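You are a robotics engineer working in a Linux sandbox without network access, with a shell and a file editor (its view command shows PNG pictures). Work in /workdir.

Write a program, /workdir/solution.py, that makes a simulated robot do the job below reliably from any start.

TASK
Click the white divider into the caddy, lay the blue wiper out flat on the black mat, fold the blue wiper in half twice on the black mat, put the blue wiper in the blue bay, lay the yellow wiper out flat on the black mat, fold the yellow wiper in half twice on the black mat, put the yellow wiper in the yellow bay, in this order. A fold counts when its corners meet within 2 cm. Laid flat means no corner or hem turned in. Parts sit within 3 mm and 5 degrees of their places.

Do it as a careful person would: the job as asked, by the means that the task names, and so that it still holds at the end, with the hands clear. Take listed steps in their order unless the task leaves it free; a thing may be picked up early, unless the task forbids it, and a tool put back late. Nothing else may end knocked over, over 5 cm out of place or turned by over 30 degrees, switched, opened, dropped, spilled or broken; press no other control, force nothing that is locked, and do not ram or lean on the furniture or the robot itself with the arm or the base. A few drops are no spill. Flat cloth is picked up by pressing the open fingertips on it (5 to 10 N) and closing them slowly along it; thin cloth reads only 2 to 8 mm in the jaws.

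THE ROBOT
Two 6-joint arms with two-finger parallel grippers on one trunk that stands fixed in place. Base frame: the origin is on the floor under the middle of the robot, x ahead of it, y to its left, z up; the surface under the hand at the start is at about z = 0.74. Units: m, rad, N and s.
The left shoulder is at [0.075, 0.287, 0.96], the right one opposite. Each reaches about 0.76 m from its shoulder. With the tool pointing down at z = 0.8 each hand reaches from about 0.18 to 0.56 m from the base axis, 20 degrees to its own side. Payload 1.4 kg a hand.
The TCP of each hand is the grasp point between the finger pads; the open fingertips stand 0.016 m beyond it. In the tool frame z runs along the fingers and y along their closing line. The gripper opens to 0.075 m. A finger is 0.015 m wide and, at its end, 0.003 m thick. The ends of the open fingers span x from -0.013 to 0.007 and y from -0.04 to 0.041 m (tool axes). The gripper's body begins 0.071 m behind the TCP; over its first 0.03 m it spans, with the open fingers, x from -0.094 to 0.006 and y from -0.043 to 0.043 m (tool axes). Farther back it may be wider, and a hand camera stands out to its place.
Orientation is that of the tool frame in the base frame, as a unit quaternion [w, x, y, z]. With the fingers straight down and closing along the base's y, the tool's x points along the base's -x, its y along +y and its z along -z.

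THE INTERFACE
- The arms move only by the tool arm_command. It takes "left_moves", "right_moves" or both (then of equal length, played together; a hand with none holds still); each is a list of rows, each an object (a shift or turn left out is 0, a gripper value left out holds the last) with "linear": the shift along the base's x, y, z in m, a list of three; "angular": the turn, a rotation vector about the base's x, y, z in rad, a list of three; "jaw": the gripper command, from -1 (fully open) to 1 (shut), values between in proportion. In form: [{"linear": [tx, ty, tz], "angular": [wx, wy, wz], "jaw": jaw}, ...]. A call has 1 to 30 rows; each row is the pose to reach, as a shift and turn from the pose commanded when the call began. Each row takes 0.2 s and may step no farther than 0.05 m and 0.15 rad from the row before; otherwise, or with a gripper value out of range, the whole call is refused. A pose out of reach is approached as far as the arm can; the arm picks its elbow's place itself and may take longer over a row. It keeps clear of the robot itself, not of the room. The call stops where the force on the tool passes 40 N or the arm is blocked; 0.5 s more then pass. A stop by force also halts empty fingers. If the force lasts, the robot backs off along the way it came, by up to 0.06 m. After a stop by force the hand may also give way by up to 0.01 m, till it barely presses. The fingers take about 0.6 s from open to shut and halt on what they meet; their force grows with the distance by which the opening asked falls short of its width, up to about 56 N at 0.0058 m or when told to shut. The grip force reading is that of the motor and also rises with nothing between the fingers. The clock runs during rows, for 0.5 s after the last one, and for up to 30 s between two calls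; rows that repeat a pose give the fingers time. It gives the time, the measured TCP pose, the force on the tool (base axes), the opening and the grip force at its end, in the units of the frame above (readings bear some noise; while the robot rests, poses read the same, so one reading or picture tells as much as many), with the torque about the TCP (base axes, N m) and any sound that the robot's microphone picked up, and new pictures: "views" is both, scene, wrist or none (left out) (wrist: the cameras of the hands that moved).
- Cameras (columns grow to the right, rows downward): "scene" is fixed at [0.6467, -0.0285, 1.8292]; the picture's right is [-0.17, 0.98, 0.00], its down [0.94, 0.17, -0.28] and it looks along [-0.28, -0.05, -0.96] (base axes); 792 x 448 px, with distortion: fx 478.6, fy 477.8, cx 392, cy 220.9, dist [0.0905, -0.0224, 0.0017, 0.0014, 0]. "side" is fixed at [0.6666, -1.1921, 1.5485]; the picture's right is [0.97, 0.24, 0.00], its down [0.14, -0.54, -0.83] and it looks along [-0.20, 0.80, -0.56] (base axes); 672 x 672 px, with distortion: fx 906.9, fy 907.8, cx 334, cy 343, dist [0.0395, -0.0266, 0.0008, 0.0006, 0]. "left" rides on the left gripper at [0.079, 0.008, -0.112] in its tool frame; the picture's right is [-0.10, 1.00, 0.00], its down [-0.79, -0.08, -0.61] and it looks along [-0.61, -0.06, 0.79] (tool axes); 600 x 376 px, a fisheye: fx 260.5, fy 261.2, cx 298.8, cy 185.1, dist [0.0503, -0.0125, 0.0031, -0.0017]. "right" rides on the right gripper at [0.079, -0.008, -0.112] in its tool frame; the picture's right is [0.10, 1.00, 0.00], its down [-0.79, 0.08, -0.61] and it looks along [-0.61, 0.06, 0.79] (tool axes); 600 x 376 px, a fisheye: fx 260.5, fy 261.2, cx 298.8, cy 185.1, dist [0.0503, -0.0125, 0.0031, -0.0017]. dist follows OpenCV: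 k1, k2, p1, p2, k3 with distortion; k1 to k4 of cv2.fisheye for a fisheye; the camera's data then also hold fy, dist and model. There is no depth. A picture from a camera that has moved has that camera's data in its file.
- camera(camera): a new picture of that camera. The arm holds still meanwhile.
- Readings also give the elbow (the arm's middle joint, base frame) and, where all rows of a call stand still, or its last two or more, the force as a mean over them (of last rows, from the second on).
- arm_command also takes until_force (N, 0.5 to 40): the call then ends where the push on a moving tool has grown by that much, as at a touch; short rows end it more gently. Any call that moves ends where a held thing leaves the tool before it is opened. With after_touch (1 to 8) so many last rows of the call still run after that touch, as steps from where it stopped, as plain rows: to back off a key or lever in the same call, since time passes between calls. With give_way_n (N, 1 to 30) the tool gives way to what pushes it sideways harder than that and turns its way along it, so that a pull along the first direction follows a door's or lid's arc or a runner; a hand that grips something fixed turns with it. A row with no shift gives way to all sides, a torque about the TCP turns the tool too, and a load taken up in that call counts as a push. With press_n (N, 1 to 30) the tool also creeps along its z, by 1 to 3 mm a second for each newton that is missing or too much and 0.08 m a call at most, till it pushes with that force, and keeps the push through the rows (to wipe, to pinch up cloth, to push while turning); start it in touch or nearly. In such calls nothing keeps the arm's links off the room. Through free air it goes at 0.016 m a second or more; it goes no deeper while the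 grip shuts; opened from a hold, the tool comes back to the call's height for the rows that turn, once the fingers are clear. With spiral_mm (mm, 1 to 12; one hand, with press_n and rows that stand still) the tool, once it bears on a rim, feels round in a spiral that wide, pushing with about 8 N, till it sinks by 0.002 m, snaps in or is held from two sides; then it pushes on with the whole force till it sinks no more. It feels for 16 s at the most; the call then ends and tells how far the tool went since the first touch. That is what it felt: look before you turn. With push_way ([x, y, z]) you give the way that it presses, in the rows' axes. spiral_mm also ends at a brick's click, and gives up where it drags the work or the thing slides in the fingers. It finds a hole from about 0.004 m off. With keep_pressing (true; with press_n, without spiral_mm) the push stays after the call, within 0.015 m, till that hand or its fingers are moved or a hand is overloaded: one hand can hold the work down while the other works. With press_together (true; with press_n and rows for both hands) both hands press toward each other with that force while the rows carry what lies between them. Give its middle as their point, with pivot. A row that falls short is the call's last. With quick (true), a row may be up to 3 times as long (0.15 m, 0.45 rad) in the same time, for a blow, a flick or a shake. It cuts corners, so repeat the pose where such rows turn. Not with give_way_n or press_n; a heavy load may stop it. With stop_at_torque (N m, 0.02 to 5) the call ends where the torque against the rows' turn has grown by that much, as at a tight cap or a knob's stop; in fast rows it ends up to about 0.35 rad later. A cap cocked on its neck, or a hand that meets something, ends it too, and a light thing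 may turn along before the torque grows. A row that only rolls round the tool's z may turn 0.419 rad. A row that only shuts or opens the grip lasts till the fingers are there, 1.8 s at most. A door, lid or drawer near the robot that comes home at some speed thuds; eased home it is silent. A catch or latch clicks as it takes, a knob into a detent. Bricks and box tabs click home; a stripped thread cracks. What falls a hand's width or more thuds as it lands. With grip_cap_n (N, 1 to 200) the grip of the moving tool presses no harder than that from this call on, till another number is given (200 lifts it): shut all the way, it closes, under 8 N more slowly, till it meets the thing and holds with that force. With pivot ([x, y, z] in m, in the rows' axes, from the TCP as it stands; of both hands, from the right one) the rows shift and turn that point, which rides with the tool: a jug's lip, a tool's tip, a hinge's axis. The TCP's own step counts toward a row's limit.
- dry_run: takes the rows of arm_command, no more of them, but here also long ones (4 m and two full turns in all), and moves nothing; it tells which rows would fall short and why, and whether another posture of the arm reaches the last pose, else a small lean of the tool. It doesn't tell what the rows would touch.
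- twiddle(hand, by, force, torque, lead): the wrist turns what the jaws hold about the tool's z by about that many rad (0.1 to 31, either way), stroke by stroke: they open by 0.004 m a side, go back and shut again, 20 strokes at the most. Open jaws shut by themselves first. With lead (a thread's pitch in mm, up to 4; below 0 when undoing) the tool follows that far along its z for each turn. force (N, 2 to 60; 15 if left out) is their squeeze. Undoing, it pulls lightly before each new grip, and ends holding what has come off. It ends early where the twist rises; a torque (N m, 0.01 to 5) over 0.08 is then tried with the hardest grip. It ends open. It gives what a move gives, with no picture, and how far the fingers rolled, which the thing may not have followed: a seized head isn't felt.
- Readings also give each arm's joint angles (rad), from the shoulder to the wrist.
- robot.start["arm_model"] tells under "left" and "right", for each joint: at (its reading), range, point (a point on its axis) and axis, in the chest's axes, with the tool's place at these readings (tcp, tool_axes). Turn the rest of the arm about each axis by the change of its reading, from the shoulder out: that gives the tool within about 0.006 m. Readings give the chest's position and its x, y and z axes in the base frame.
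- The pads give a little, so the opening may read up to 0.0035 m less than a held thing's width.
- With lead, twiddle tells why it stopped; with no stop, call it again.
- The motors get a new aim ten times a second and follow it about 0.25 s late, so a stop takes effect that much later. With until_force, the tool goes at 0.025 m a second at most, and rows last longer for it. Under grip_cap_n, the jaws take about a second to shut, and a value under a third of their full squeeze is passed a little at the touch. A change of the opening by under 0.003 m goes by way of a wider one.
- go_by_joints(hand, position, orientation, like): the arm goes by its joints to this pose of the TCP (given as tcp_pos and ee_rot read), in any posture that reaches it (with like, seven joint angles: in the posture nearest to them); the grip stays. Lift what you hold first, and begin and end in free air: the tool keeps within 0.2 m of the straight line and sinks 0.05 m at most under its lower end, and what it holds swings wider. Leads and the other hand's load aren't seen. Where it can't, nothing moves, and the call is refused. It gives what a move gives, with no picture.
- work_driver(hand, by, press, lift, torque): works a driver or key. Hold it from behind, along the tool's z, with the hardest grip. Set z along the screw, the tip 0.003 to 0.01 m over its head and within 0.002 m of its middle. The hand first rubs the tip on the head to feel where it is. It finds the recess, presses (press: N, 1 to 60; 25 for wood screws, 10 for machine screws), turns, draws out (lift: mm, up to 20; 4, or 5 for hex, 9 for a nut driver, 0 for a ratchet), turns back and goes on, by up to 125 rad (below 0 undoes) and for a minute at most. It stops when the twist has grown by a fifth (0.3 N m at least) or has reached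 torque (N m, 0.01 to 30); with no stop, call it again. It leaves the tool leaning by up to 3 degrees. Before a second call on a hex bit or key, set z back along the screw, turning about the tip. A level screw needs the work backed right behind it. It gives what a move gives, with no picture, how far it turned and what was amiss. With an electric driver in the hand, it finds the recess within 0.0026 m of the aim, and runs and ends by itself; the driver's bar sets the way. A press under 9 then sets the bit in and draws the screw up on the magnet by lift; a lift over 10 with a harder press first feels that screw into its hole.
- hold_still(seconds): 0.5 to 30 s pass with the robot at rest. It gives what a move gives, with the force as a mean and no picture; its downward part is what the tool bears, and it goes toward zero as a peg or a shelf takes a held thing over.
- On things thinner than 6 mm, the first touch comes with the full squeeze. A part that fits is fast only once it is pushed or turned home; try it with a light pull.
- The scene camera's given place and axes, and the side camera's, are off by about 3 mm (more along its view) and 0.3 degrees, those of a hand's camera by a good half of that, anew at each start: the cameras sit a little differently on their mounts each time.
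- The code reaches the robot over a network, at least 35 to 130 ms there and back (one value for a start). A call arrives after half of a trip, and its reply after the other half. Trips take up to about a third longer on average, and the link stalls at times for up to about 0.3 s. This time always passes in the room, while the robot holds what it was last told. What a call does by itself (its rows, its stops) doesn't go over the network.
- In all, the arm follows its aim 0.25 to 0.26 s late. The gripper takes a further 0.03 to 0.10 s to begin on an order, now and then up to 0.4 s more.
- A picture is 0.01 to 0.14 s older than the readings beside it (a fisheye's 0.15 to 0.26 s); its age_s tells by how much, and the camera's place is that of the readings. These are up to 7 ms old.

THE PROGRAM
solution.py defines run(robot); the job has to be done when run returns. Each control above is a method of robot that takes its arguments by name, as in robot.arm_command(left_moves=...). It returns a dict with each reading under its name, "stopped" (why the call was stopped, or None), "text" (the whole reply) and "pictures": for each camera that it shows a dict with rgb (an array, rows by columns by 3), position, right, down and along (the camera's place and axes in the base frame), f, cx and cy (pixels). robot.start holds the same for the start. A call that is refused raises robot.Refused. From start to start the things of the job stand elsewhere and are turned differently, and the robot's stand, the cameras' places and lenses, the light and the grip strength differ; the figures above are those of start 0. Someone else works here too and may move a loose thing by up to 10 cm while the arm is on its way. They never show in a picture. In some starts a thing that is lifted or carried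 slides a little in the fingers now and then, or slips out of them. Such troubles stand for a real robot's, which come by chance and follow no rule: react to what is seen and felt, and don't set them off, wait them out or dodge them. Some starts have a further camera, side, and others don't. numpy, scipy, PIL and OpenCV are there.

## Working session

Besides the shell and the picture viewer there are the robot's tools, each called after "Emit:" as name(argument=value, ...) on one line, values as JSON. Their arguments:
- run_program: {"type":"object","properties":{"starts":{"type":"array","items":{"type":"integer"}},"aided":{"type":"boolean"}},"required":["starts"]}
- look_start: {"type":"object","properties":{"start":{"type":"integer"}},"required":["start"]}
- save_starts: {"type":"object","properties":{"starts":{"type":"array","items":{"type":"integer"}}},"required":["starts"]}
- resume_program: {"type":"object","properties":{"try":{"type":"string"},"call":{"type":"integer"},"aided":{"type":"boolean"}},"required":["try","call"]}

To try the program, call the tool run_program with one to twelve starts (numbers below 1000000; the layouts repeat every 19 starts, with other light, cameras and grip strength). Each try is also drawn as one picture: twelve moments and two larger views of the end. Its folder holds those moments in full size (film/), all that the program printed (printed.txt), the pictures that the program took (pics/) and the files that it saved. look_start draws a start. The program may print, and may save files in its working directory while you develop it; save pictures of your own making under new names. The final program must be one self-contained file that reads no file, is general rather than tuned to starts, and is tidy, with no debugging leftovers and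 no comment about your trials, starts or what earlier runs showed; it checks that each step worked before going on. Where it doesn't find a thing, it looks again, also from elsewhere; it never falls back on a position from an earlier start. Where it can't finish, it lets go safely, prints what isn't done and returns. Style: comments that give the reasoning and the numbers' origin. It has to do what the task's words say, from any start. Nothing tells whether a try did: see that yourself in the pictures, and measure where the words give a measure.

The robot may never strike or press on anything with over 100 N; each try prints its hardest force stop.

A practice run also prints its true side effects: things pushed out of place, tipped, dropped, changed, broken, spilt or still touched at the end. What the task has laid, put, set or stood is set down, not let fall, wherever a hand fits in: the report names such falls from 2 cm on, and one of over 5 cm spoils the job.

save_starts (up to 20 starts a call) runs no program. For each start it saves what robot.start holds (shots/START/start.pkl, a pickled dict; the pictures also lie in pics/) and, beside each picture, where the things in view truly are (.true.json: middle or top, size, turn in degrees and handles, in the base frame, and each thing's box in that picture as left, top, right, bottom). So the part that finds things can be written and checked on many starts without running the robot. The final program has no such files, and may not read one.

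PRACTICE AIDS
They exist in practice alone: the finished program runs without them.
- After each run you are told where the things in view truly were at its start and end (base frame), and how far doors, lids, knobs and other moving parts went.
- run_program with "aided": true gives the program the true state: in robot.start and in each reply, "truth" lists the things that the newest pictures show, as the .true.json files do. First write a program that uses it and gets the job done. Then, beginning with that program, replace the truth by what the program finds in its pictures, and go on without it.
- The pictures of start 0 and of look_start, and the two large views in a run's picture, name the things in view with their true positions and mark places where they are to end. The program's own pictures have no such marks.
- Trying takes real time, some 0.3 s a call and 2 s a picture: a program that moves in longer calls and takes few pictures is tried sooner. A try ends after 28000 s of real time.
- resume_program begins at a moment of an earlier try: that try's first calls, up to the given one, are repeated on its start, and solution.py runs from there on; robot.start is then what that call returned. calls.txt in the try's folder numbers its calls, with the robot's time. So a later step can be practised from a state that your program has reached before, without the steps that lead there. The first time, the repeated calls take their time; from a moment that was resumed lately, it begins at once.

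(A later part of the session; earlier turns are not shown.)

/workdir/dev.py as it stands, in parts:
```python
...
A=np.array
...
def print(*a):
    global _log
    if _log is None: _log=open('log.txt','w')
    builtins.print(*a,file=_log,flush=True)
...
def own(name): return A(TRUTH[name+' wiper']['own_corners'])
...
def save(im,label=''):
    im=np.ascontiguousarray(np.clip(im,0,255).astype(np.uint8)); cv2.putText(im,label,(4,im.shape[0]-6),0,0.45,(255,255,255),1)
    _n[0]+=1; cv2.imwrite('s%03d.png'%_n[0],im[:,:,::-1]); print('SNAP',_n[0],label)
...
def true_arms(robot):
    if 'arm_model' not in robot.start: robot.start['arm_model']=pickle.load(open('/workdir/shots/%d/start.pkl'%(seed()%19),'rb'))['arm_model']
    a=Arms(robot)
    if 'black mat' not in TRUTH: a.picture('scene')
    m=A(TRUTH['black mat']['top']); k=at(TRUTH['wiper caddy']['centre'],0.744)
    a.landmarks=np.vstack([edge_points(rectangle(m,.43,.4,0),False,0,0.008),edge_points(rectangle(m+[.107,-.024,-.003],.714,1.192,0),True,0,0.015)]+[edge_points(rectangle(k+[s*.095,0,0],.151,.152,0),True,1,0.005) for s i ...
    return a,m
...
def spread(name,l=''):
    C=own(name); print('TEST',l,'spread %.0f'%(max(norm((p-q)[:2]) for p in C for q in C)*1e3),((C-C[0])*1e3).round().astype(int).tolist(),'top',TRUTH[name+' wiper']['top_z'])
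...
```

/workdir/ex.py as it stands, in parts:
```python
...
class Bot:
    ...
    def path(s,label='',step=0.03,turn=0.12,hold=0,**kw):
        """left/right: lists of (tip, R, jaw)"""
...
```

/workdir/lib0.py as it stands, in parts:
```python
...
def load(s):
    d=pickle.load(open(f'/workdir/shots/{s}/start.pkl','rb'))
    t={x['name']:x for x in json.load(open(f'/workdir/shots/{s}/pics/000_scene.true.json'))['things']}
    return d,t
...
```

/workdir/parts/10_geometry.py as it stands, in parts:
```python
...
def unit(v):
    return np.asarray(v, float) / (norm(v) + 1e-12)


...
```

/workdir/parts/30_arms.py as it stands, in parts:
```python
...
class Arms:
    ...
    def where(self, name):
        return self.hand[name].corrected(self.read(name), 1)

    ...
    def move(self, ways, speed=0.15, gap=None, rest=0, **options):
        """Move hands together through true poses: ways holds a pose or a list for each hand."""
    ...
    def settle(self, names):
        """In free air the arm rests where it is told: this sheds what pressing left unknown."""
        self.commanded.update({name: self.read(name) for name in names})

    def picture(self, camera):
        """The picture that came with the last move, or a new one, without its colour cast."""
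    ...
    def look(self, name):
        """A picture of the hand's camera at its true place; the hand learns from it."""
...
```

```bash
cd /workdir; cat parts/20_landmarks.py parts/30_arms.py
```

```text
# ----------------------------------------------------------------------------------------------
# Straight edges as landmarks. The hand is truly some degrees and millimetres from where it is
# read, so its camera is located by the borders of the mat, the table top and the bay labels.
# ----------------------------------------------------------------------------------------------

GREEN_EDGE, LABEL_EDGE = 0, 1  # what lies on an edge's bright side


def greenish(rgb):
    """Where the table top shows. Ratios of channels stay the same in shade and in light."""
    log = np.log(rgb + 6)
    green = log[..., 1] - (log[..., 0] + log[..., 2]) / 2  # table about 0.2, grey things 0
    return (green > 0.08) & (np.abs(log[..., 0] - log[..., 2] + 0.08) < 0.42)


def edge_points(polygon, bright_inside, kind, step):
    """Rows of (point, direction to the bright side, kind) round an anticlockwise polygon."""
    rows = []
    for a, b in zip(polygon, np.roll(polygon, -1, axis=0)):
        along = unit(b - a)
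        bright = np.cross(UP, along) * (1 if bright_inside else -1)
        rows += [[*(a + along * s), *bright, kind]
                 for s in np.arange(step, norm(b - a) - step / 2, step)]
    return np.array(rows)


def edge_layers(cam):
    """Brightness, is table green, is strongly coloured, is not hidden."""
    rgb = cv2.GaussianBlur(cam["rgb"].astype(np.float32), (0, 0), 0.7)
    soft = cv2.GaussianBlur(rgb, (0, 0), 1.0)
    coloured = np.abs(np.log((soft[..., 0] + 6) / (soft[..., 2] + 6))) > 0.55
    return np.dstack([rgb[..., 1], greenish(soft), coloured, cam["clear"]]).astype(np.float32)


def match_edges(cam, layers, edges, reach):
    """Seek each edge point up to reach pixels across its edge: indices, pixels, normals."""
    points, bright = edges[:, :3], edges[:, 3:6]
    pixel = project(cam, points)
    along = project(cam, points + 0.001 * np.cross(bright, UP)) - pixel
    normal = along[:, ::-1] * [-1, 1] / (norm(along, axis=1)[:, None] + 1e-12)
    per_mm = ((project(cam, points + 0.001 * bright) - pixel) * normal).sum(1)
    normal *= np.sign(per_mm)[:, None]
    shown = ((pixel > 3) & (pixel < np.array(layers.shape[1::-1]) - 4)).all(1)
    ahead = (points - cam["position"]) @ cam["along"] > 0.02
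    index = np.flatnonzero(shown & ahead & (np.abs(per_mm) > 0.1))
    if not len(index):
        return index, pixel[index], normal[index]
    steps = np.arange(-reach - 4, reach + 4.01, 0.5)
    line = sample(layers, pixel[index, None] + steps[:, None] * normal[index, None])
    k = 7  # the two sides are read 3.5 pixels from the edge, outside the lens's blur
    steps, here, light, dark = steps[k:-k], line[:, k:-k], line[:, 2 * k:], line[:, :-2 * k]
    slope = line[:, k + 1:1 - k, 0] - line[:, k - 1:-1 - k, 0]
    good = (light[..., 3] > 0.99) & (dark[..., 3] > 0.99) & (dark[..., 1:3] < 0.5).all(-1)
    good &= light[..., 0] + 4 > 1.2 * (dark[..., 0] + 4)
    good &= (light[..., 1] > 0.5) == (edges[index, 6, None] == GREEN_EDGE)
    good[:, 1:-1] &= (slope[:, 1:-1] >= slope[:, :-2]) & (slope[:, 1:-1] > slope[:, 2:])
    good[:, [0, -1]] = False
    score = good * slope / (here[..., 0] + 10) * np.exp(-0.5 * (steps / reach) ** 2)
    row = np.flatnonzero(score.max(1) > 0.03)
    peak, index = score.argmax(1)[row], index[row]
    a, b, c = (slope[row, peak + i] for i in (-1, 0, 1))
    offset = steps[peak] + 0.25 * (a - c) / (a - 2 * b + c - 1e-9)
    return index, pixel[index] + offset[:, None] * normal[index], normal[index]


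def fit_edges(cam_of, layers, edges, guess, spread, reaches):
    """Robustly fit the parameters x of cam_of(x), narrowing the search from round to round.

    spread is the covariance of the guess. Gives x, the information that the picture alone
    holds about x, and the indices of the edge points that fit within a pixel.
    """
    x, prior = guess.copy(), np.linalg.inv(spread)
    for reach in reaches:
        index, pixel, normal = match_edges(cam_of(x), layers, edges, reach)
        if len(index) < 6:
            return guess, np.zeros_like(prior), index[:0]

        def miss(v):
            return ((project(cam_of(v), edges[index, :3]) - pixel) * normal).sum(1)

        now, step = miss(x), np.zeros(len(x))
        slope = np.column_stack([(miss(x + 1e-4 * e) - now) / 1e-4 for e in np.eye(len(x))])
        for scale in reach / np.array([2, 3, 5, 7, 7]):
            left = now + slope @ step
            weight = 1 / (1 + (left / scale) ** 2) / (2 * scale) ** 2
            information = slope.T @ (slope * weight[:, None])
            step -= np.linalg.solve(information + prior,
                                    slope.T @ (weight * left) + prior @ (x + step - guess))
        x = x + step
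    return x, information, index[np.abs(miss(x)) < 1]


# ----------------------------------------------------------------------------------------------
# The arms. A pose is (place of the fingertips, orientation of the tool).
# ----------------------------------------------------------------------------------------------

HANDS = ("left", "right")
SIDE = {"left": 1, "right": -1}
TIP = np.array([-0.003, 0.0, 0.016])  # middle of the fingers' ends, from the TCP, in tool axes
OPEN = 0.075
POINT_DOWN = Rotation.from_matrix(np.diag([-1.0, 1.0, -1.0]))
# Link lengths and joint ranges, read off robot.start["arm_model"].
SHOULDER_OUT, SHOULDER_Z, UPPER_ARM, FOREARM, WRIST_LINK = 0.02, 0.96, 0.264, 0.2522, 0.074
WRIST_FROM_TCP = np.array([-0.0442, 0.0, -0.1665])
# The hand's camera hangs under a tool that leans outward: at this tilt it clears the table by 2 cm.
LOW_TILT = 38


def tool(yaw, tilt=0.0):
    """Fingers down, closing across the heading yaw, their tips leaning that way by tilt."""
    return Rotation.from_euler("ZY", [yaw, -tilt], degrees=True) * POINT_DOWN


def yaw_and_tilt(turn):
    across, fingers = turn.as_matrix().T[1:]
    yaw = wrap(heading(across) - 90)
    return yaw, np.degrees(np.arctan2(fingers @ toward(yaw), -fingers[2]))


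class Hand:
    """One arm's reach, and what its camera has shown about the error of its readings."""

    # The error (rotation vector, shift) is taken as offsets of the six joints, plus the scene
    # camera's own offset, plus a part that changes over a hand's width, plus the gears' play.
    JOINT_SPREAD = np.radians([1.5, 2.5, 3.5, 4.0, 1.5, 2.5]) ** 2
    FRAME_SPREAD = np.diag([0.006] * 3 + [0.006] * 3) ** 2
    LOCAL_SPREAD = np.diag([0.005] * 3 + [0.002] * 3) ** 2
    PLAY_SPREAD = np.diag([0.003] * 3 + [0.0015] * 3) ** 2

    def __init__(self, name, start):
        self.name = name
        self.base = at(start["arm_model"][name]["point"][0], SHOULDER_Z)
        self.sightings, self.weights = [], []

    def posture(self, tip, turn):
        """Inverse kinematics: least room to a joint's end (rad), the joints' axes and places."""
        axes = turn.as_matrix()
        wrist = tip + axes @ (WRIST_FROM_TCP - TIP)
        out = unit(at(wrist - self.base, 0))
        across = np.array([-out[1], out[0], 0.0])
        pitch = np.arctan2(axes[:, 2] @ out, axes[2, 2]) % (2 * np.pi)
        shoulder = self.base + SHOULDER_OUT * out
        knuckle = wrist - WRIST_LINK * (np.sin(pitch) * out + np.cos(pitch) * UP)
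        span = knuckle - shoulder
        cosine = (span @ span - UPPER_ARM ** 2 - FOREARM ** 2) / (2 * UPPER_ARM * FOREARM)
        bend = np.arccos(min(max(cosine, -1), 1))
        lift = np.arctan2(span @ out, span[2]) - np.arctan2(FOREARM * np.sin(bend),
                                                            UPPER_ARM + FOREARM * np.cos(bend))
        elbow = shoulder + UPPER_ARM * (np.sin(lift) * out + np.cos(lift) * UP)
        swing = np.sin(pitch) * UP - np.cos(pitch) * out
        # The elbow reads 0.24 rad when straight; it is kept 0.3 rad short of that singularity.
        room = min(bend - 0.3, 2.814 - bend, 2.059 - lift, 1.535 + lift,
                   1.535 - abs(pitch - lift - bend - 0.24),
                   2.059 - np.arccos(min(max(-axes[:, 0] @ swing, -1), 1)))
        return (room, np.array([UP, across, across, across, swing, axes[:, 2]]),
                np.array([self.base, shoulder, elbow, knuckle, wrist, wrist]))

    def bearing(self, point):
        return heading(point - self.base)

    def least_tilt(self, tip, yaw, least=0):
        """The least tilt with which the fingertips reach a place, or None."""
        most = min(80, LOW_TILT + 250 * max(tip[2] - TABLE_Z - 0.01, 0))
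        error = self.error(tip, tool(yaw, least))
        read_tip, undo = tip - error[3:], Rotation.from_rotvec(-error[:3])
        for tilt in np.arange(min(least, most), most + 1, 2):
            if self.posture(read_tip, undo * tool(yaw, tilt))[0] > 0.13:
                return tilt
        return None

    def pose(self, tip, yaw, least=0):
        tilt = self.least_tilt(tip, yaw, least)
        return tip, tool(yaw, max(least, LOW_TILT) if tilt is None else tilt)

    def _features(self, tip, turn):
        _, axes, places = self.posture(tip, turn)
        jacobian = np.hstack([axes, np.cross(axes, tip - places)]).T
        return jacobian, np.concatenate([tip / 0.12, turn.as_matrix().ravel() / 1.2])

    def _kinship(self, a, b):
        near = np.exp(-0.5 * np.sum((a[1] - b[1]) ** 2))
        return (a[0] * self.JOINT_SPREAD) @ b[0].T + self.FRAME_SPREAD + near * self.LOCAL_SPREAD

    def error(self, tip, turn):
        """The expected error of the readings at a pose (Gaussian process regression)."""
        if not self.sightings:
            return np.zeros(6)
        here = self._features(tip, turn)
        error = sum(self._kinship(here, s[0]) @ w for s, w in zip(self.sightings, self.weights))
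        # The play stays as last seen so long as the hand has hardly moved.
        still = np.exp(-0.5 * np.sum((here[1] - self.sightings[-1][0][1]) ** 2) / 0.6 ** 2)
        return error + still * self.PLAY_SPREAD @ self.weights[-1]

    def learn(self, tip, turn, error, spread):
        self.sightings = self.sightings[-19:] + [(self._features(tip, turn), error, spread)]
        matrix = np.block([[self._kinship(a[0], b[0]) + (a is b) * (a[2] + self.PLAY_SPREAD)
                            for b in self.sightings] for a in self.sightings])
        errors = np.concatenate([s[1] for s in self.sightings])
        self.weights = np.linalg.solve(matrix, errors).reshape(-1, 6)

    def corrected(self, pose, sign):
        """From a read pose to the true one (sign 1), or back (sign -1)."""
        error = sign * self.error(*pose)
        return pose[0] + error[3:], Rotation.from_rotvec(error[:3]) * pose[1]


class Arms:
    """Moves the hands to true poses and gives pictures with true camera places."""

    def __init__(self, robot):
        self.robot, self.reply = robot, robot.start
        self.hand = {name: Hand(name, robot.start) for name in HANDS}
        self.commanded = {name: self.read(name) for name in HANDS}
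        self.landmarks = None
        self.tint = {}

    def read(self, name):
        w, x, y, z = self.reply[name + "_ee_rot"]
        turn = Rotation.from_quat([x, y, z, w])
        return self.reply[name + "_tcp_pos"] + turn.apply(TIP), turn

    def where(self, name):
        return self.hand[name].corrected(self.read(name), 1)

    def gap(self, name):
        return self.reply[name + "_finger_gap"]

    def push(self, name):
        """How hard the hand bears on what is under it."""
        return self.reply.get(name + "_mean force", self.reply[name + "_force"])[2]

    def play(self, rows, views=None, **options):
        """Play each hand's rows of (fingertips, orientation, opening), given as they are read.

        Tells whether all of them were reached.
        """
        count = len(next(iter(rows.values())))
        for first in range(0, count, 30):
            call = dict(options)
            for name in rows:
                tip, turn = self.commanded[name]
                moves = call[name + "_moves"] = []
                for to, to_turn, gap in rows[name][first:first + 30]:
                    shift = to - to_turn.apply(TIP) - tip + turn.apply(TIP)
                    moves.append({"linear": shift.tolist(),
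                                  "angular": (to_turn * turn.inv()).as_rotvec().tolist()})
                    if gap is not None:
                        moves[-1]["jaw"] = float(np.clip(1 - 2 * gap / OPEN, -1, 1))
                    self.commanded[name] = to, to_turn
            if views and first + 30 >= count:
                call["views"] = views
            self.reply = self.robot.arm_command(**call)
            short = bool(self.reply["stopped"]) or "out of reach" in self.reply["text"]
            if short or "press_n" in options:
                self.commanded.update({name: self.read(name) for name in rows})
            if short:
                return False
        return True

    def move(self, ways, speed=0.15, gap=None, rest=0, **options):
        """Move hands together through true poses: ways holds a pose or a list for each hand."""
        ways = {name: way if isinstance(way, list) else [way] for name, way in ways.items()}
        rows, last = {name: [] for name in ways}, dict(self.commanded)
        for stage in zip(*ways.values()):
            goal = {name: self.hand[name].corrected(pose, -1) for name, pose in zip(ways, stage)}
            shift = {name: goal[name][0] - last[name][0] for name in ways}
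            swing = {name: (goal[name][1] * last[name][1].inv()).as_rotvec() for name in ways}
            # A row lasts 0.2 s and may turn 0.15 rad.
            count = max(int(max(norm(shift[name]) / (0.2 * speed), norm(swing[name]) / 0.12))
                        for name in ways) + 1
            for name, share in itertools.product(ways, np.arange(1, count + 1) / count):
                rows[name].append((last[name][0] + share * shift[name],
                                   Rotation.from_rotvec(share * swing[name]) * last[name][1], gap))
            last = goal
        return self.play({name: r + r[-1:] * rest for name, r in rows.items()}, **options)

    def stay(self, names, gaps, **options):
        """Hold the pose for one row for each opening in gaps (None leaves the fingers be)."""
        return self.play({name: [(*self.commanded[name], gap) for gap in gaps] for name in names},
                         **options)

    def rise(self, names, height, **options):
        """Lift straight up, leaning the tool only where the reach needs it."""
        poses = {name: self.where(name) for name in names}
        done = self.move({name: self.hand[name].pose(tip + height * UP, *yaw_and_tilt(turn))
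                          for name, (tip, turn) in poses.items()}, **options)
        self.settle(names)
        return done

    def settle(self, names):
        """In free air the arm rests where it is told: this sheds what pressing left unknown."""
        self.commanded.update({name: self.read(name) for name in names})

    def picture(self, camera):
        """The picture that came with the last move, or a new one, without its colour cast."""
        cam = self.reply["pictures"].pop(camera, None)
        cam = dict(cam or self.robot.camera(camera=camera)["pictures"][camera])
        cam["rgb"] = cam["rgb"] * self.tint.get(camera, np.ones(3, np.float32))
        cam["clear"] = np.ones(cam["rgb"].shape[:2], bool)
        if camera in HANDS:
            cam["clear"] = clear_of_gripper(cam, *self.read(camera), self.gap(camera))
        return cam

    def look(self, name):
        """A picture of the hand's camera at its true place; the hand learns from it."""
        cam, hand, (tip, turn) = self.picture(name), self.hand[name], self.read(name)
        layers, guess = edge_layers(cam), hand.error(tip, turn)
        # Unseen, the hand may be 6 degrees (30 pixels) off; later, a degree or two.
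        tries = [(0.06, 0.012, (30, 20, 10, 5, 3, 3))]
        if len(hand.sightings) > 1:
            tries = [(0.015, 0.006, (12, 7, 4, 3))]
        for angle, shift, reaches in tries:
            spread = np.diag([angle] * 3 + [shift] * 3) ** 2
            error, information, fitted = fit_edges(lambda x: displaced(cam, x, tip), layers,
                                                   self.landmarks, guess, spread, reaches)
            if len(fitted) >= 35:
                hand.learn(tip, turn, error, np.linalg.inv(information / 2 + np.eye(6) * 100))
                break
        return displaced(cam, hand.error(tip, turn), tip)


def clear_of_gripper(cam, tip, turn, gap):
    """The pixels of a hand's camera that lie inside its image circle and beside the gripper."""
    g = gap / 2
    # Hulls, in tool axes, that just cover a finger and the gripper's body in the picture.
    finger = np.array([(0.004, g - 0.001, 0.018), (0.004, g + 0.005, 0.018),
                       (0.008, g + 0.013, -0.03), (0.012, g + 0.021, -0.068),
                       (0.004, g + 0.02, -0.082), (-0.055, g - 0.002, -0.068),
                       (0.008, g - 0.001, -0.068)])
    body = [(0.008, s * y, z) for s in (1, -1)
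            for y, z in ((0.044, -0.071), (0, -0.071), (0.04, -0.095), (0.03, -0.125))]
    clear = np.zeros(cam["rgb"].shape[:2], np.uint8)
    cv2.circle(clear, (round(cam["cx"]), round(cam["cy"])), clear.shape[1] // 2 - 2, 1, -1)
    for solid in (finger, finger * [1, -1, 1], body):
        pixels = project(cam, tip + turn.apply(solid - TIP))
        cv2.fillConvexPoly(clear, cv2.convexHull(pixels.astype(np.int32)), 0)
    return clear > 0
```

```bash
cd /workdir; cat dev.py; cat solution.py; cat sn.py
```

```text
"""Development layer: loads the parts, logs to log.txt, keeps the truth."""
import glob, time, os, re, builtins, pickle, traceback
for _f in sorted(glob.glob('/workdir/parts/*.py')): exec(compile(open(_f).read(),_f,'exec'))
A=np.array
np.set_printoptions(suppress=True,linewidth=200,precision=4)
_log=None
def print(*a):
    global _log
    if _log is None: _log=open('log.txt','w')
    builtins.print(*a,file=_log,flush=True)
TRUTH={}
class Spy:
    def __init__(s,robot): s.r=robot; s.start=robot.start; s.Refused=robot.Refused; s.n=0; s.t=robot.start.get('t',0); s.keep(robot.start)
    def keep(s,r):
        for x in r.get('truth',[]): TRUTH[x['name']]=x
    def __getattr__(s,name):
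        def f(**kw):
            t0=time.time(); r=getattr(s.r,name)(**kw); s.n+=1; s.keep(r)
            if name=='arm_command':
                who='/'.join(x.name for x in traceback.extract_stack()[:-1] if x.name not in('play','g','<module>','_run_code','_run_module_as_main','run','move'))[-26:]
                o=''
                for h in HANDS:
                    if h+'_moves' in kw: o+=' | %s %s F%s gap %.1f g%.0f'%(h[0],r[h+'_tcp_pos'],r.get(h+'_mean force',r[h+'_force']),r[h+'_finger_gap']*1e3,r[h+'_grasp_force'])
                print('#%d %s t%.0f(+%.1f)'%(s.n,who,r['t'],r['t']-s.t)+o); s.t=r['t']
                for l in r['text'].split('\n'):
                    if not l.startswith(('t:','left_','right_','chest','left joints','right joints','stops so far')): print('      >>',l[:170])
            return r
        return f
_learn=Hand.learn
def learn(s,tip,turn,e,sp):
    g=s.error(tip,turn); _learn(s,tip,turn,e,sp); n=s.error(tip,turn)
    print('   look',s.name[0],np.degrees(n[:3]).round(1),(n[3:]*1e3).round(1),'change',np.degrees(n[:3]-g[:3]).round(1),((n-g)[3:]*1e3).round(1),'sd %.1f'%(np.sqrt(np.diag(sp)[3:].max())*1e3))
Hand.learn=learn
def guard(f):
    def g(robot):
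        try: f(Spy(robot))
        except Exception: print(traceback.format_exc()); builtins.print('EXC')
    return g
def seed(): return int(re.search(r'start(\d+)',os.getcwd()).group(1))
def own(name): return A(TRUTH[name+' wiper']['own_corners'])
def show(n):
    t=TRUTH.get(n+' wiper')
    if t: print('   TRUTH',n,t['own_corners'],t['lies_open'],t['top_z'])
_n=[0]
def save(im,label=''):
    im=np.ascontiguousarray(np.clip(im,0,255).astype(np.uint8)); cv2.putText(im,label,(4,im.shape[0]-6),0,0.45,(255,255,255),1)
    _n[0]+=1; cv2.imwrite('s%03d.png'%_n[0],im[:,:,::-1]); print('SNAP',_n[0],label)
def snap(c,name,label='',mid=None,r=(0.27,0.3),res=0.0016):
    m=A(TRUTH['black mat']['top'] if mid is None else mid)
    v=TopView(c,m[:2]-r,m[:2]+r,0.744,res); im=np.clip(v.rgb,0,255).astype(np.uint8)
    for i,p in enumerate(own(name)):
        q=tuple(np.round(v.cell(p)).astype(int)); cv2.circle(im,q,2,(255,0,0),-1); cv2.putText(im,str(i),q,0,0.45,(255,255,255),1)
    save(im,label); show(name)
def tipview(c,label=''): save(cv2.resize(c['rgb'][60:240,190:410],None,fx=1.5,fy=1.5,interpolation=cv2.INTER_CUBIC),label)
def true_arms(robot):
    if 'arm_model' not in robot.start: robot.start['arm_model']=pickle.load(open('/workdir/shots/%d/start.pkl'%(seed()%19),'rb'))['arm_model']
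    a=Arms(robot)
    if 'black mat' not in TRUTH: a.picture('scene')
    m=A(TRUTH['black mat']['top']); k=at(TRUTH['wiper caddy']['centre'],0.744)
    a.landmarks=np.vstack([edge_points(rectangle(m,.43,.4,0),False,0,0.008),edge_points(rectangle(m+[.107,-.024,-.003],.714,1.192,0),True,0,0.015)]+[edge_points(rectangle(k+[s*.095,0,0],.151,.152,0),True,1,0.005) for s in(1,-1)])
    return a,m
def d_park(a,names=HANDS):
    a.move({n:(A([0.18,0.53*SIDE[n],0.93]),tool(45*SIDE[n])) for n in names},speed=0.2,views='scene'); a.settle(names); return a.picture('scene')
def d_mask(f,name):
    v=(f[...,2]-f[...,0])/(f[...,2]+f[...,0]+20); return v>0.25 if name=='blue' else v<-0.38
def d_inward(c,name,p,r=0.03):
    v=TopView(c,p[:2]-r,p[:2]+r,p[2],0.001); d=v.points[d_mask(v.rgb,name)]-p; return heading(d[norm(d,axis=1)<r].mean(0))
def d_spot(p,diag,yaw,gap,m=0.01):
    y=toward(yaw+90); return A(p)+sum(e*(m+gap/2*abs(y@e)) for e in(toward(diag+45),toward(diag-45)))
def d_yaw(a,h,pts,cands):
    def cost(y):
        c=0
        for p,turn in pts:
            t=a.hand[h].least_tilt(p,y+turn); c+=1000 if t is None else t+0.1*abs(wrap(y+turn-a.hand[h].bearing(p)))
        return c
    return min(cands,key=cost)
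def d_line(a,h,p,q,y0,y1,n=5,t0=0,t1=0): return [a.hand[h].pose(mix(p,q,k/n),mix(y0,y1,k/n),mix(t0,t1,k/n)) for k in range(1,n+1)]
def d_pinch(a,G,gap,F=7,n=3,pics=False,hover=0.07):
    """G: hand -> (tip on the surface, yaw[, tilt])"""
    P={h:a.hand[h].pose(*g) for h,g in G.items()}
    a.move({h:a.hand[h].pose(p+hover*UP,*yaw_and_tilt(R)) for h,(p,R) in P.items()},gap=gap,rest=1,views='wrist'); a.settle(P); [a.look(h) for h in P]
    a.move({h:[(p+.015*UP,R),(p+.002*UP,R)] for h,(p,R) in P.items()},speed=0.06)
    a.stay(P,[None]*5,press_n=F,views='wrist' if pics else None)
    if pics: [tipview(a.picture(h),'press %d'%(gap*1e3)) for h in P]
    a.stay(P,list(np.linspace(gap,0,n+1)[1:]),press_n=F,views='wrist' if pics else None)
    if pics: [tipview(a.picture(h),'shut %.1f'%(a.gap(h)*1e3)) for h in P]
def must(ok):
    if not ok: raise Trouble('short')
def d_down(a,P,gap,F,hover=0.07):
    must(a.move({h:a.hand[h].pose(p+hover*UP,*yaw_and_tilt(R)) for h,(p,R) in P.items()},gap=gap,rest=1,views='wrist')); a.settle(P); [a.look(h) for h in P]
    for h in P: P[h]=a.hand[h].pose(P[h][0],*yaw_and_tilt(P[h][1]))
    must(a.move({h:[(p+.015*UP,R),(p+.002*UP,R)] for h,(p,R) in P.items()},speed=0.06))
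    a.stay(P,[None]*4,press_n=F)
def d_slide(a,G,F=3,gap=0.01):
    """G: hand -> (point, yaw, shift)"""
    P={h:a.hand[h].pose(at(g[0],0.744),g[1]) for h,g in G.items()}
    d_down(a,P,gap,F)
    a.move({h:(a.where(h)[0]+G[h][2],a.where(h)[1]) for h in G},speed=0.04,press_n=F); a.rise(G,0.07)
def d_shut(a,names,gap,F=7,shift=None,n=4):
    if shift is None: a.stay(names,[gap/2,0,0],press_n=F)
    else: a.play({h:[(a.commanded[h][0]+shift[h]*min(k/n,1),a.commanded[h][1],gap*max(1-k/n,0)) for k in range(1,n+3)] for h in names},press_n=F)
def d_fold1(a,name,yaw0,gap,mg=0.014,tilt=36,H=0.8,zend=0.008,over=0.0):
    C=own(name); C=C[np.argsort([heading(p-C.mean(0)) for p in C])] # near-right, far-right, far-left, near-left
    u=unit(at(C[1]+C[2]-C[0]-C[3],0)); v=np.cross(UP,u); mid=at(C.mean(0),0.744); P={}; sh={}; inner={}
    for h,i in(('left',2),('right',1)):
        s=SIDE[h]; yaw=heading(u)-yaw0*s; p=at(d_spot(C[i],heading(-u-s*v),yaw,gap,mg),0.744); P[h]=a.hand[h].pose(p,yaw)
        y=toward(yaw+90); y=y*np.sign(y@(-u-1.01*s*v)); sh[h]=y*gap/2; inner[h]=p+sh[h]
    d_down(a,P,gap,7); d_shut(a,HANDS,gap,shift={h:sh[h]*0.6 for h in HANDS}); print('TEST gaps',a.gap('left'),a.gap('right'))
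    W={h:[] for h in HANDS}
    for h in HANDS:
        d=(inner[h]-mid)@u; base=inner[h]-d*u+SIDE[h]*v*0.006; y,t=yaw_and_tilt(P[h][1])
        for k in range(1,9):
            th=np.pi*k/8; W[h].append(a.hand[h].pose(base+u*(d*np.cos(th)-over*k/8)+UP*(H*d*np.sin(th)+zend*k/8),y,mix(t,tilt,k/8)))
    must(a.move({h:W[h][:4] for h in W},speed=0.1,views='wrist')); [save(a.picture(h)['rgb'][:260,100:500]) for h in HANDS]
    must(a.move({h:W[h][4:] for h in W},speed=0.1,rest=1,views='both')); [tipview(a.picture(h)) for h in HANDS]; sideview(a,name)
    return u,v,{h:W[h][-1] for h in W}
def sideview(a,name,r=130):
    c=a.picture('side'); u,v=project(c,own(name).mean(0)).astype(int); save(cv2.resize(c['rgb'][max(v-r,0):v+r//2,max(u-r,0):u+r],None,fx=1.5,fy=1.5)); show(name)
def d_frame(name):
    C=own(name); C=C[np.argsort([heading(p-C.mean(0)) for p in C])]
    u=unit(at(C[1]+C[2]-C[0]-C[3],0)); return C,u,np.cross(UP,u),at(C.mean(0),0.744)
def d_laydown(a,E,way,L,name,pics=True,clear=0.02,drag=0.02,zend=0.004):
    """E: hand -> end pose on the surface"""
    def seq(*ws): return {h:[a.hand[h].pose(p-way*s+UP*z,*yaw_and_tilt(R)) for s,z in ws] for h,(p,R) in E.items()}
    must(a.move(seq((L+drag,L+clear)),speed=0.08,rest=4,views='wrist' if pics else None))
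    if pics: [save(a.picture(h)['rgb'][:260,150:450]) for h in E]; sideview(a,name)
    must(a.move(seq((L+drag-0.02,L-0.01),(drag,0.012),(0,zend)),speed=0.07,views='wrist' if pics else None))
    if pics: [save(a.picture(h)['rgb'][:260,100:500]) for h in E]; show(name)
def spread(name,l=''):
    C=own(name); print('TEST',l,'spread %.0f'%(max(norm((p-q)[:2]) for p in C for q in C)*1e3),((C-C[0])*1e3).round().astype(int).tolist(),'top',TRUTH[name+' wiper']['top_z'])
def d_fold2(a,name,back=0.07,gap=0.07,F=8,hold=0.008,way=-1,zend=0.006,h='right',tilt=0,roll=0,drag=0.02):
    C=own(name); C=C[np.argsort(C[:,1])]; r,l=C[:2].mean(0),C[2:].mean(0); v=unit(at(l-r,0)); u=np.cross(v,UP); C=own(name)
    sg=np.sign(((l+r)/2-A(TRUTH[name+' wiper']['centre']))@u)
    p=at((l+r)/2-sg*u*back,0.746); P={h:a.hand[h].pose(p,heading(u),tilt)}
    d_down(a,P,gap,F); a.stay(P,[gap*2/3,gap/3,hold,hold],press_n=F,views='wrist'); save(a.picture(h)['rgb'][:260,150:450],'%g %g %.1f'%(back,F,a.gap(h)*1e3))
    print('TEST',back,gap,F,'gap',a.gap(h),a.reply[h+'_grasp_force'],'moved',((own(name)-C)@v*1e3).round())
    L=0.1425-gap/2+0.005; a.rise(P,L+0.025,speed=0.08)
    e=p+way*v*0.05; d_laydown(a,{h:(e,P[h][1])},way*v,L,name,clear=0.025,zend=zend,drag=drag); spread(name,'laid')
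    return e,u,v,P[h][1]
def d_strip(name):
    """centre, unit along the strip, unit from crease to hems"""
    C=own(name); j=1+np.argmin(norm(C[1:]-C[0],axis=1)); p=(C[0]+C[j])/2; q=(C.sum(0)-C[0]-C[j])/2
    v=unit(at(p-q,0)); u=np.cross(v,UP); u=u*np.sign(((p+q)/2-A(TRUTH[name+' wiper']['centre']))@u)
    return at((p+q)/2-u*0.07,0.746),v,u
def pairs(name,l=''):
    C=own(name); j=1+np.argmin(norm(C[1:]-C[0],axis=1)); k=[i for i in(1,2,3) if i!=j]; print('TEST',l,'pairs',((C[0]-C[j])*1e3).round(),((C[k[0]]-C[k[1]])*1e3).round(),'top',TRUTH[name+' wiper']['top_z'])
def d_turn(a,name,to,ang,F=3):
    c,v,u=d_strip(name); v=v*np.sign(v[1]); R=lambda k:Rotation.from_euler('z',ang*k,degrees=True)
    pos=lambda h,k: mix(c,at(to,0.746),k)+R(k).apply(SIDE[h]*v*0.115)
    yaw={h:a.hand[h].bearing(pos(h,0.5))-ang/2 for h in HANDS}
    P={h:a.hand[h].pose(pos(h,0),yaw[h],10) for h in HANDS}; d_down(a,P,0.03,F)
    dz={h:a.where(h)[0][2]-0.746 for h in HANDS}
    a.move({h:[a.hand[h].pose(pos(h,k)+dz[h]*UP,yaw[h]+ang*k,10) for k in np.arange(1,7)/6] for h in HANDS},speed=0.06,press_n=F); a.rise(HANDS,0.07)
def d_fold2b(a,name,gap=0.05,hold=0.007,F=8,mg=0.014,tilt=26,way=-1,taut=0.004,zend=0.006,drag=0.02):
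    c,v,u=d_strip(name); u=u*np.sign(u[1]); v=v*np.sign(v[0]); C=own(name)
    def see(l): save(np.hstack([a.picture(h)['rgb'][5:235,225:375]*1.5 for h in HANDS]),l); print('TEST',l,a.gap('left'),a.gap('right'),a.reply['left_grasp_force'],a.reply['right_grasp_force'],own(name)[:,2],((own(name)-C)@v*1e3).round())
    P={h:a.hand[h].pose(c+SIDE[h]*u*(0.07-mg),heading(-SIDE[h]*u),tilt) for h in HANDS}
    d_down(a,P,gap,F); a.stay(HANDS,[gap*0.7,0.02],press_n=F,views='wrist'); see('20'); a.stay(HANDS,[hold,hold],press_n=F,views='wrist'); see('shut')
    L=0.1425-gap/2+0.005
    def go(z,d=0,dy=0): return {h:(p+UP*z+d*v+SIDE[h]*u*dy,R) for h,(p,R) in P.items()}
    a.move({h:[go(0.02)[h],go(L+0.025,0,taut)[h]] for h in HANDS},speed=0.08,rest=3,views='wrist'); see('up')
    d_laydown(a,go(0,way*0.05,taut),way*v,L,name,pics=False,clear=0.025,zend=zend,drag=drag); sideview(a,name); spread(name,'laid')
    return go(zend,way*0.05,taut),way*v
def d_lay2(a,E,way,L,roll=0,drag=0.02,zend=0.006,clear=0.03,zdrag=0.014):
    ax=np.cross(UP,way)
    def seq(*ws): return {h:[(p-way*s+UP*z,Rotation.from_rotvec(ax*np.radians(r))*R) for s,z,r in ws] for h,(p,R) in E.items()}
    must(a.move(seq((L+drag,L+clear,0)),speed=0.1,rest=4,views='wrist')); print('TEST hang',own('blue')[:,2])
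    must(a.move(seq((L+drag-0.02,L-0.01,roll*0.2),(drag,zdrag,roll),(0,zend,roll)),speed=0.07,views='wrist'))
import sys; sys.path.insert(0,'/workdir')
from dev import *
@guard
def run(robot):
    a,m=true_arms(robot); name='blue'
    c=a.picture('scene')
    E,w=d_fold2b(a,name,hold=0.004,gap=0.056,F=14,mg=0.016,tilt=22); L=0.12
    E={h:(p-0.006*UP,R) for h,(p,R) in E.items()}
    for kw in (dict(roll=45),dict(roll=45,drag=0.0),dict(roll=45,drag=0.05),dict(roll=0,zend=0.02,zdrag=0.025),dict(roll=25),dict(roll=45)):
        d_lay2(a,E,w,L,**kw); spread(name,str(kw)); save(a.picture('right')['rgb'][60:260,60:400]*1.3)
    a.move({h:(a.where(h)[0]+0.01*UP,a.where(h)[1]) for h in HANDS},gap=0.025,rest=2)
    a.move({h:(a.where(h)[0]+0.04*(UP+w),a.where(h)[1]) for h in HANDS},speed=0.06); snap(d_park(a),name); spread(name,'free')
import sys,glob,os,re
from lib0 import *
# sn.py ncols height patterns : flow layout of snapshots
n=int(sys.argv[1]); H=int(sys.argv[2]); rows=[[]]; w=0
for p in sys.argv[3:]:
    last=None
    for f in sorted(glob.glob(p),key=lambda f:[int(x) for x in re.findall(r'\d+',f)]):
        im=cv2.imread(f); k=H/im.shape[0]; im=cv2.resize(im,(int(im.shape[1]*k),H),interpolation=cv2.INTER_AREA if k<1 else cv2.INTER_CUBIC)
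        cv2.putText(im,re.search(r'start(\d+)',f).group(1)+' '+os.path.basename(f)[:-4],(3,14),0,0.45,(60,60,255),1)
        if w+im.shape[1]>n: rows.append([]); w=0
        rows[-1].append(im); w+=im.shape[1]
rows=[np.hstack(r) for r in rows if r]; W=max(r.shape[1] for r in rows)
cv2.imwrite('/workdir/tmp/a.png',np.vstack([np.pad(r,((0,0),(0,W-r.shape[1]),(0,0))) for r in rows]))
```

View /workdir/start0/pics/000_scene.png

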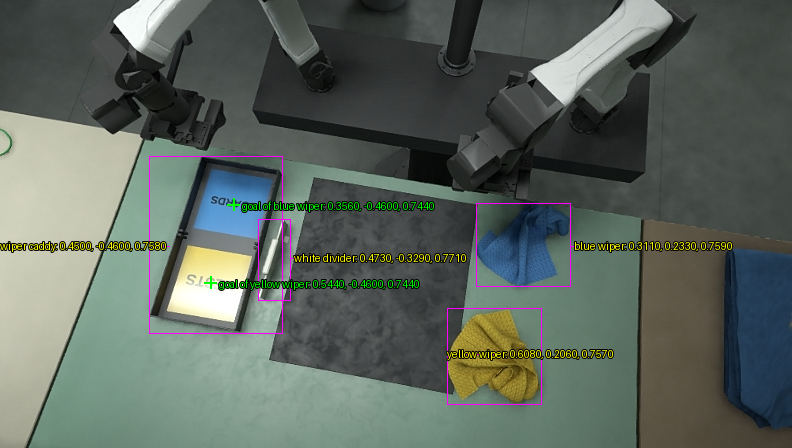

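View /workdir/start0/pics/000_side.png

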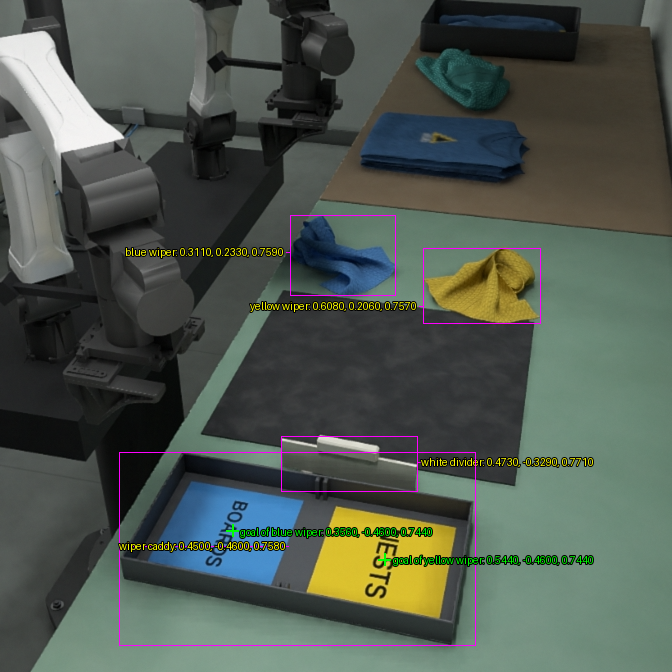

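```bash
cd /workdir; cat shots/0/*scene*.true.json 2>/dev/null | head -c 4000 || true; ls shots/0 shots/0/pics; ls runs | tail -30
```

```text
shots/0:
pics
start.pkl

shots/0/pics:
000_left.json
000_left.png
000_left.true.json
000_right.json
000_right.png
000_right.true.json
000_scene.json
000_scene.png
000_scene.true.json
000_side.json
000_side.png
000_side.true.json
007_start2
007_start5
007_start8
008_start2
008_start5
008_start8
009_start2
009_start5
009_start8
010_start2
011_start2
012_start2
013_start2
014_start2
015_start2
016_start2
017_start2
018_start2
019_start2
020_start2
021_start2
022_start0
022_start1
022_start2
022_start4
023_start2
024_start2
025_start2
026_start2
027_start2
```

```bash
cd /workdir; python3 sn.py 1950 330 "runs/026*/s*.png" "runs/027*/s*.png"; grep -E "TEST|TRUTH" runs/026*/log.txt runs/027*/log.txt | cut -d: -f2- | cut -c1-200; grep -E "TEST|TRUTH" runs/023*/log.txt | tail -3; python3 -c "
import json;d=json.load(open('shots/0/pics/000_scene.true.json'));print(json.dumps(d)[:2500])"
```

```text
TEST 20 0.0195 0.0199 1.5 1.8 [0.744 0.744 0.751 0.746] [-22.  24.  23. -23.]
TEST shut 0.0061 0.0098 16.7 41.1 [0.744 0.744 0.75  0.746] [-24.  25.  26. -29.]
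TEST up 0.006 0.0097 16.4 35.0 [0.744 0.761 0.763 0.761] [-133.  141.  128. -136.]
   TRUTH blue [[0.538, -0.118, 0.744], [0.504, -0.127, 0.745], [0.497, -0.135, 0.744], [0.526, -0.129, 0.744]] 0.25 0.776
TEST laid spread 44 [[0, 0, 0], [-34, -9, 1], [-41, -17, 0], [-12, -11, 0]] top 0.776
TEST call 9
   TRUTH blue [[0.544, -0.119, 0.744], [0.509, -0.127, 0.746], [0.502, -0.135, 0.744], [0.532, -0.13, 0.744]] 0.29 0.771
   TRUTH blue [[0.544, -0.119, 0.744], [0.509, -0.127, 0.746], [0.502, -0.135, 0.744], [0.532, -0.13, 0.744]] 0.29 0.771
TEST free spread 45 [[0, 0, 0], [-35, -8, 2], [-42, -16, 0], [-12, -11, 0]] top 0.771
TEST 20 0.0195 0.0195 0.1 4.9 [0.744 0.744 0.752 0.746] [-16.  20.  21. -17.]
TEST shut 0.0046 0.0092 8.4 35.6 [0.744 0.744 0.751 0.745] [-15.  22.  24. -20.]
TEST up 0.0047 0.0062 8.9 19.7 [0.744 0.764 0.768 0.762] [-115.  147.  136. -114.]
   TRUTH blue [[0.497, -0.143, 0.745], [0.519, -0.126, 0.75], [0.512, -0.134, 0.747], [0.542, -0.152, 0.744]] 0.25 0.777
TEST laid spread 46 [[0, 0, 0], [22, 17, 5], [15, 9, 2], [45, -9, -1]] top 0.777
    must(a.move(seq((L+drag,L+clear,0)),speed=0.1,rest=4,views='wrist')); print('TEST hang',own('blue')[:,2])
   TRUTH blue [[0.57, -0.146, 0.744], [0.297, -0.147, 0.744], [0.292, -0.147, 0.753], [0.564, -0.149, 0.745]] 0.5 0.756
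   TRUTH blue [[0.57, -0.146, 0.744], [0.297, -0.147, 0.744], [0.292, -0.147, 0.753], [0.564, -0.149, 0.745]] 0.5 0.756
TEST free spread 278 [[0, 0, 0], [-273, -1, 0], [-278, -1, 9], [-6, -3, 1]] top 0.756
{"time_s": 0.0, "things": [{"name": "white divider", "centre": [0.473, -0.329, 0.771], "size": [0.179, 0.028, 0.062], "yaw": -3.0, "tilt": 0, "foot_top_z": [0.74, 0.802], "box": [258, 219, 290, 300]}, {"name": "blue wiper", "centre": [0.311, 0.233, 0.759], "corners": [[0.251, 0.325, 0.741], [0.232, 0.234, 0.741], [0.375, 0.124, 0.742], [0.39, 0.306, 0.743]], "top_z": 0.806, "own_corners": [[0.251, 0.325, 0.741], [0.273, 0.221, 0.741], [0.31, 0.146, 0.741], [0.39, 0.306, 0.743]], "lies_open": 0.31, "box": [476, 203, 570, 286]}, {"name": "black mat", "top": [0.47, -0.09, 0.743], "size": [0.4, 0.43], "yaw": -90.0}, {"name": "blue bay", "top": [0.356, -0.46, 0.744], "size": [0.178, 0.18], "yaw": -90.0}, {"name": "yellow wiper", "centre": [0.608, 0.206, 0.757], "corners": [[0.64, 0.289, 0.741], [0.486, 0.208, 0.741], [0.576, 0.099, 0.744], [0.692, 0.13, 0.741]], "top_z": 0.798, "own_corners": [[0.574, 0.253, 0.741], [0.655, 0.202, 0.741], [0.692, 0.13, 0.741], [0.486, 0.208, 0.741]], "lies_open": 0.33, "box": [447, 308, 541, 404]}, {"name": "yellow bay", "top": [0.544, -0.46, 0.744], "size": [0.178, 0.18], "yaw": -90.0}, {"name": "wiper caddy", "centre": [0.45, -0.46, 0.758], "size": [0.186, 0.376, 0.036], "yaw": -90.0, "tilt": 0, "foot_top_z": [0.74, 0.776], "box": [149, 156, 282, 333]}]}
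```

View /workdir/tmp/a.png

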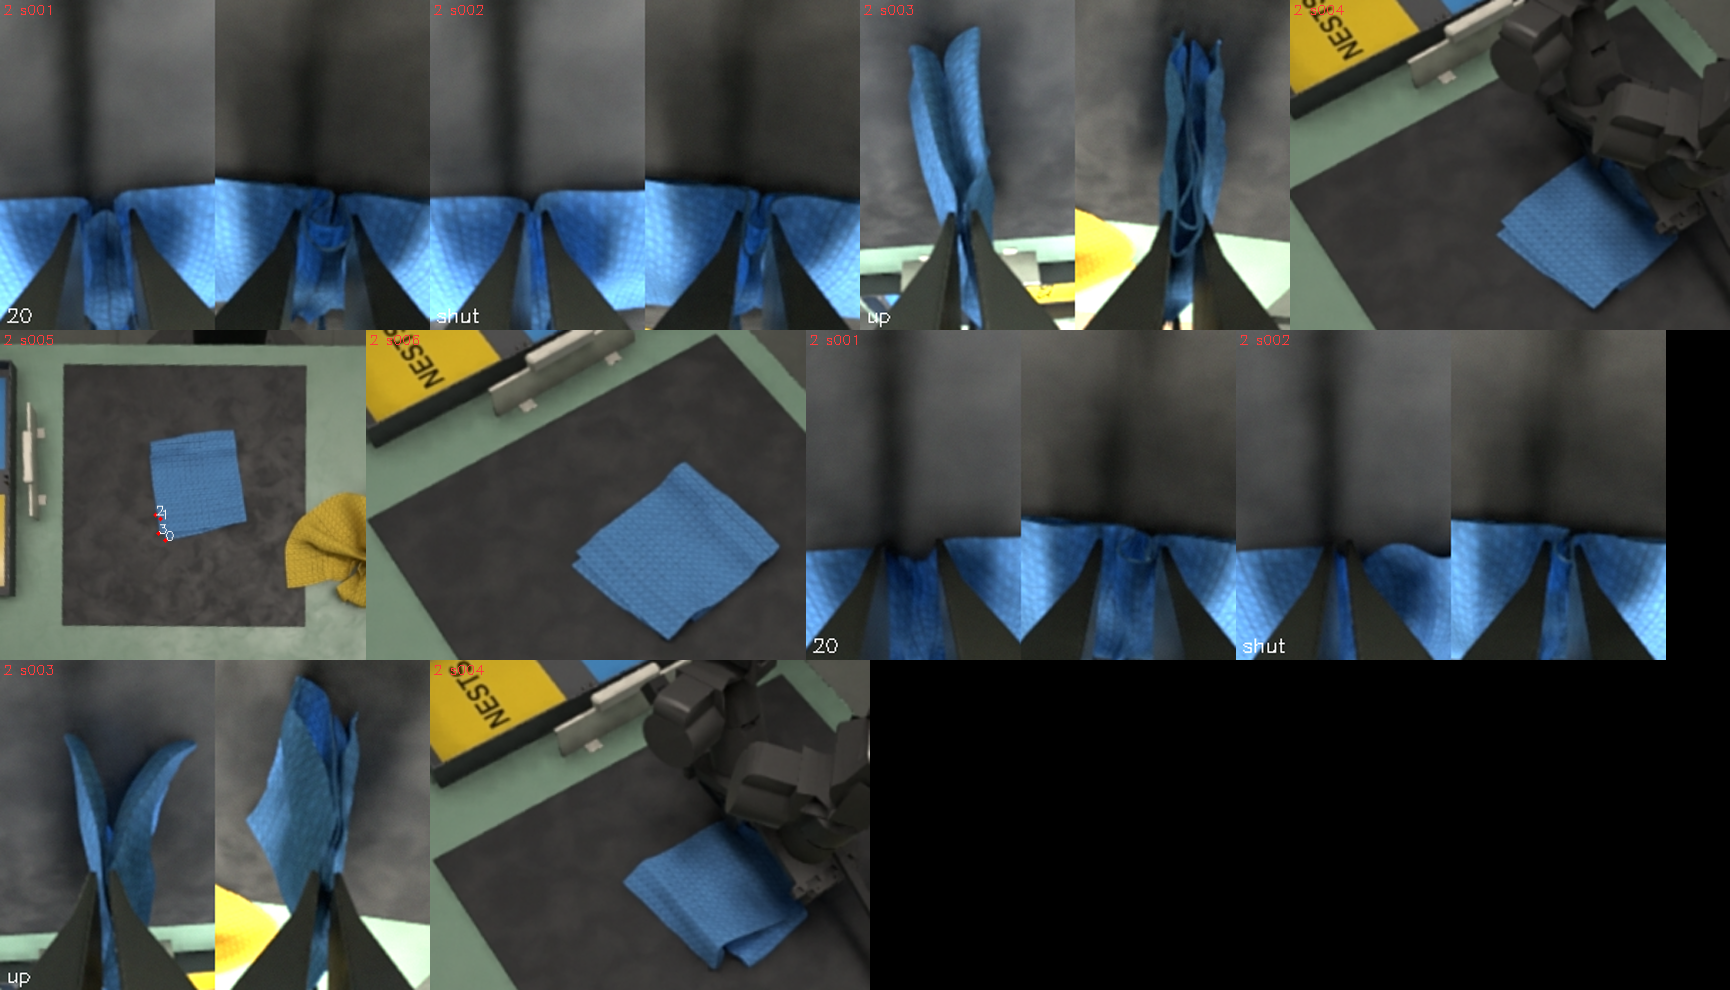

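```bash
cd /workdir; cat runs/026*/calls.txt | tail -14 | cut -c1-110; cat > solution.py <<'E'
import sys; sys.path.insert(0,'/workdir')
from dev import *
@guard
def run(robot):
    a,m=true_arms(robot); name='blue'; print('TEST mat',m)
    a.move({h:(a.where(h)[0]+A([0.06,0,0.16]),a.where(h)[1]) for h in HANDS},speed=0.08,rest=3,views='wrist'); a.settle(HANDS); [a.look(h) for h in HANDS]
    E={h:a.where(h) for h in HANDS}; c=(E['left'][0]+E['right'][0])/2; print('TEST',E['left'][0],E['right'][0],own(name)[:,2])
    v=unit(np.cross(at(E['left'][0]-E['right'][0],0),UP)); E={h:(at(p,0.746)+v*(0.4-c[0]),R) for h,(p,R) in E.items()}
    def lay(sg,ws,l):
        way=sg*v; ax=np.cross(UP,way)
        def seq(ws): return {h:[(p+way*s+UP*z,Rotation.from_rotvec(ax*np.radians(r))*R) for s,z,r in ws] for h,(p,R) in E.items()}
        a.move({h:(at(a.where(h)[0],0.9),E[h][1]) for h in HANDS},speed=0.1)
        ok=a.move(seq([(ws[0][0],0.155,0)]),speed=0.1,rest=4,views='wrist'); hang=own(name)
        ok=ok and a.move(seq(ws),speed=0.07,views='wrist')
        print('TEST hang',((hang-hang[0])*1e3).round()[:,[0,2]].tolist(),ok); spread(name,l); save(a.picture('right')['rgb'][60:260,60:540]*1.3,l)
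    lay(-1,[(-.1,.135,0),(.08,.012,0),(.09,.006,0)],'toward 1:1.5')
    lay(1,[(-.1,.135,0),(.08,.012,0),(.09,.006,0)],'away 1:1.5')
    lay(-1,[(-.1,.135,0),(-.07,.11,0),(-.02,.1,0),(.08,.012,0),(.09,.006,0)],'toward early')
    lay(-1,[(-.1,.135,0),(.04,.016,35),(.05,.01,35)],'toward roll35')
    lay(1,[(-.1,.135,0),(.03,.016,25),(.04,.01,25)],'away roll25')
    lay(-1,[(-.1,.135,0),(.08,.03,0),(.09,.025,0)],'toward high')
E
```

```text
68 188.1 s arm_command
69 193.2 s arm_command
70 195.3 s arm_command
71 196.7 s arm_command
72 199.2 s arm_command
73 200.5 s arm_command
74 203.7 s arm_command
75 206.3 s arm_command
76 210.0 s arm_command
77 210.1 s camera
78 211.3 s arm_command
79 212.9 s arm_command
80 217.7 s arm_command
81 217.9 s camera
```

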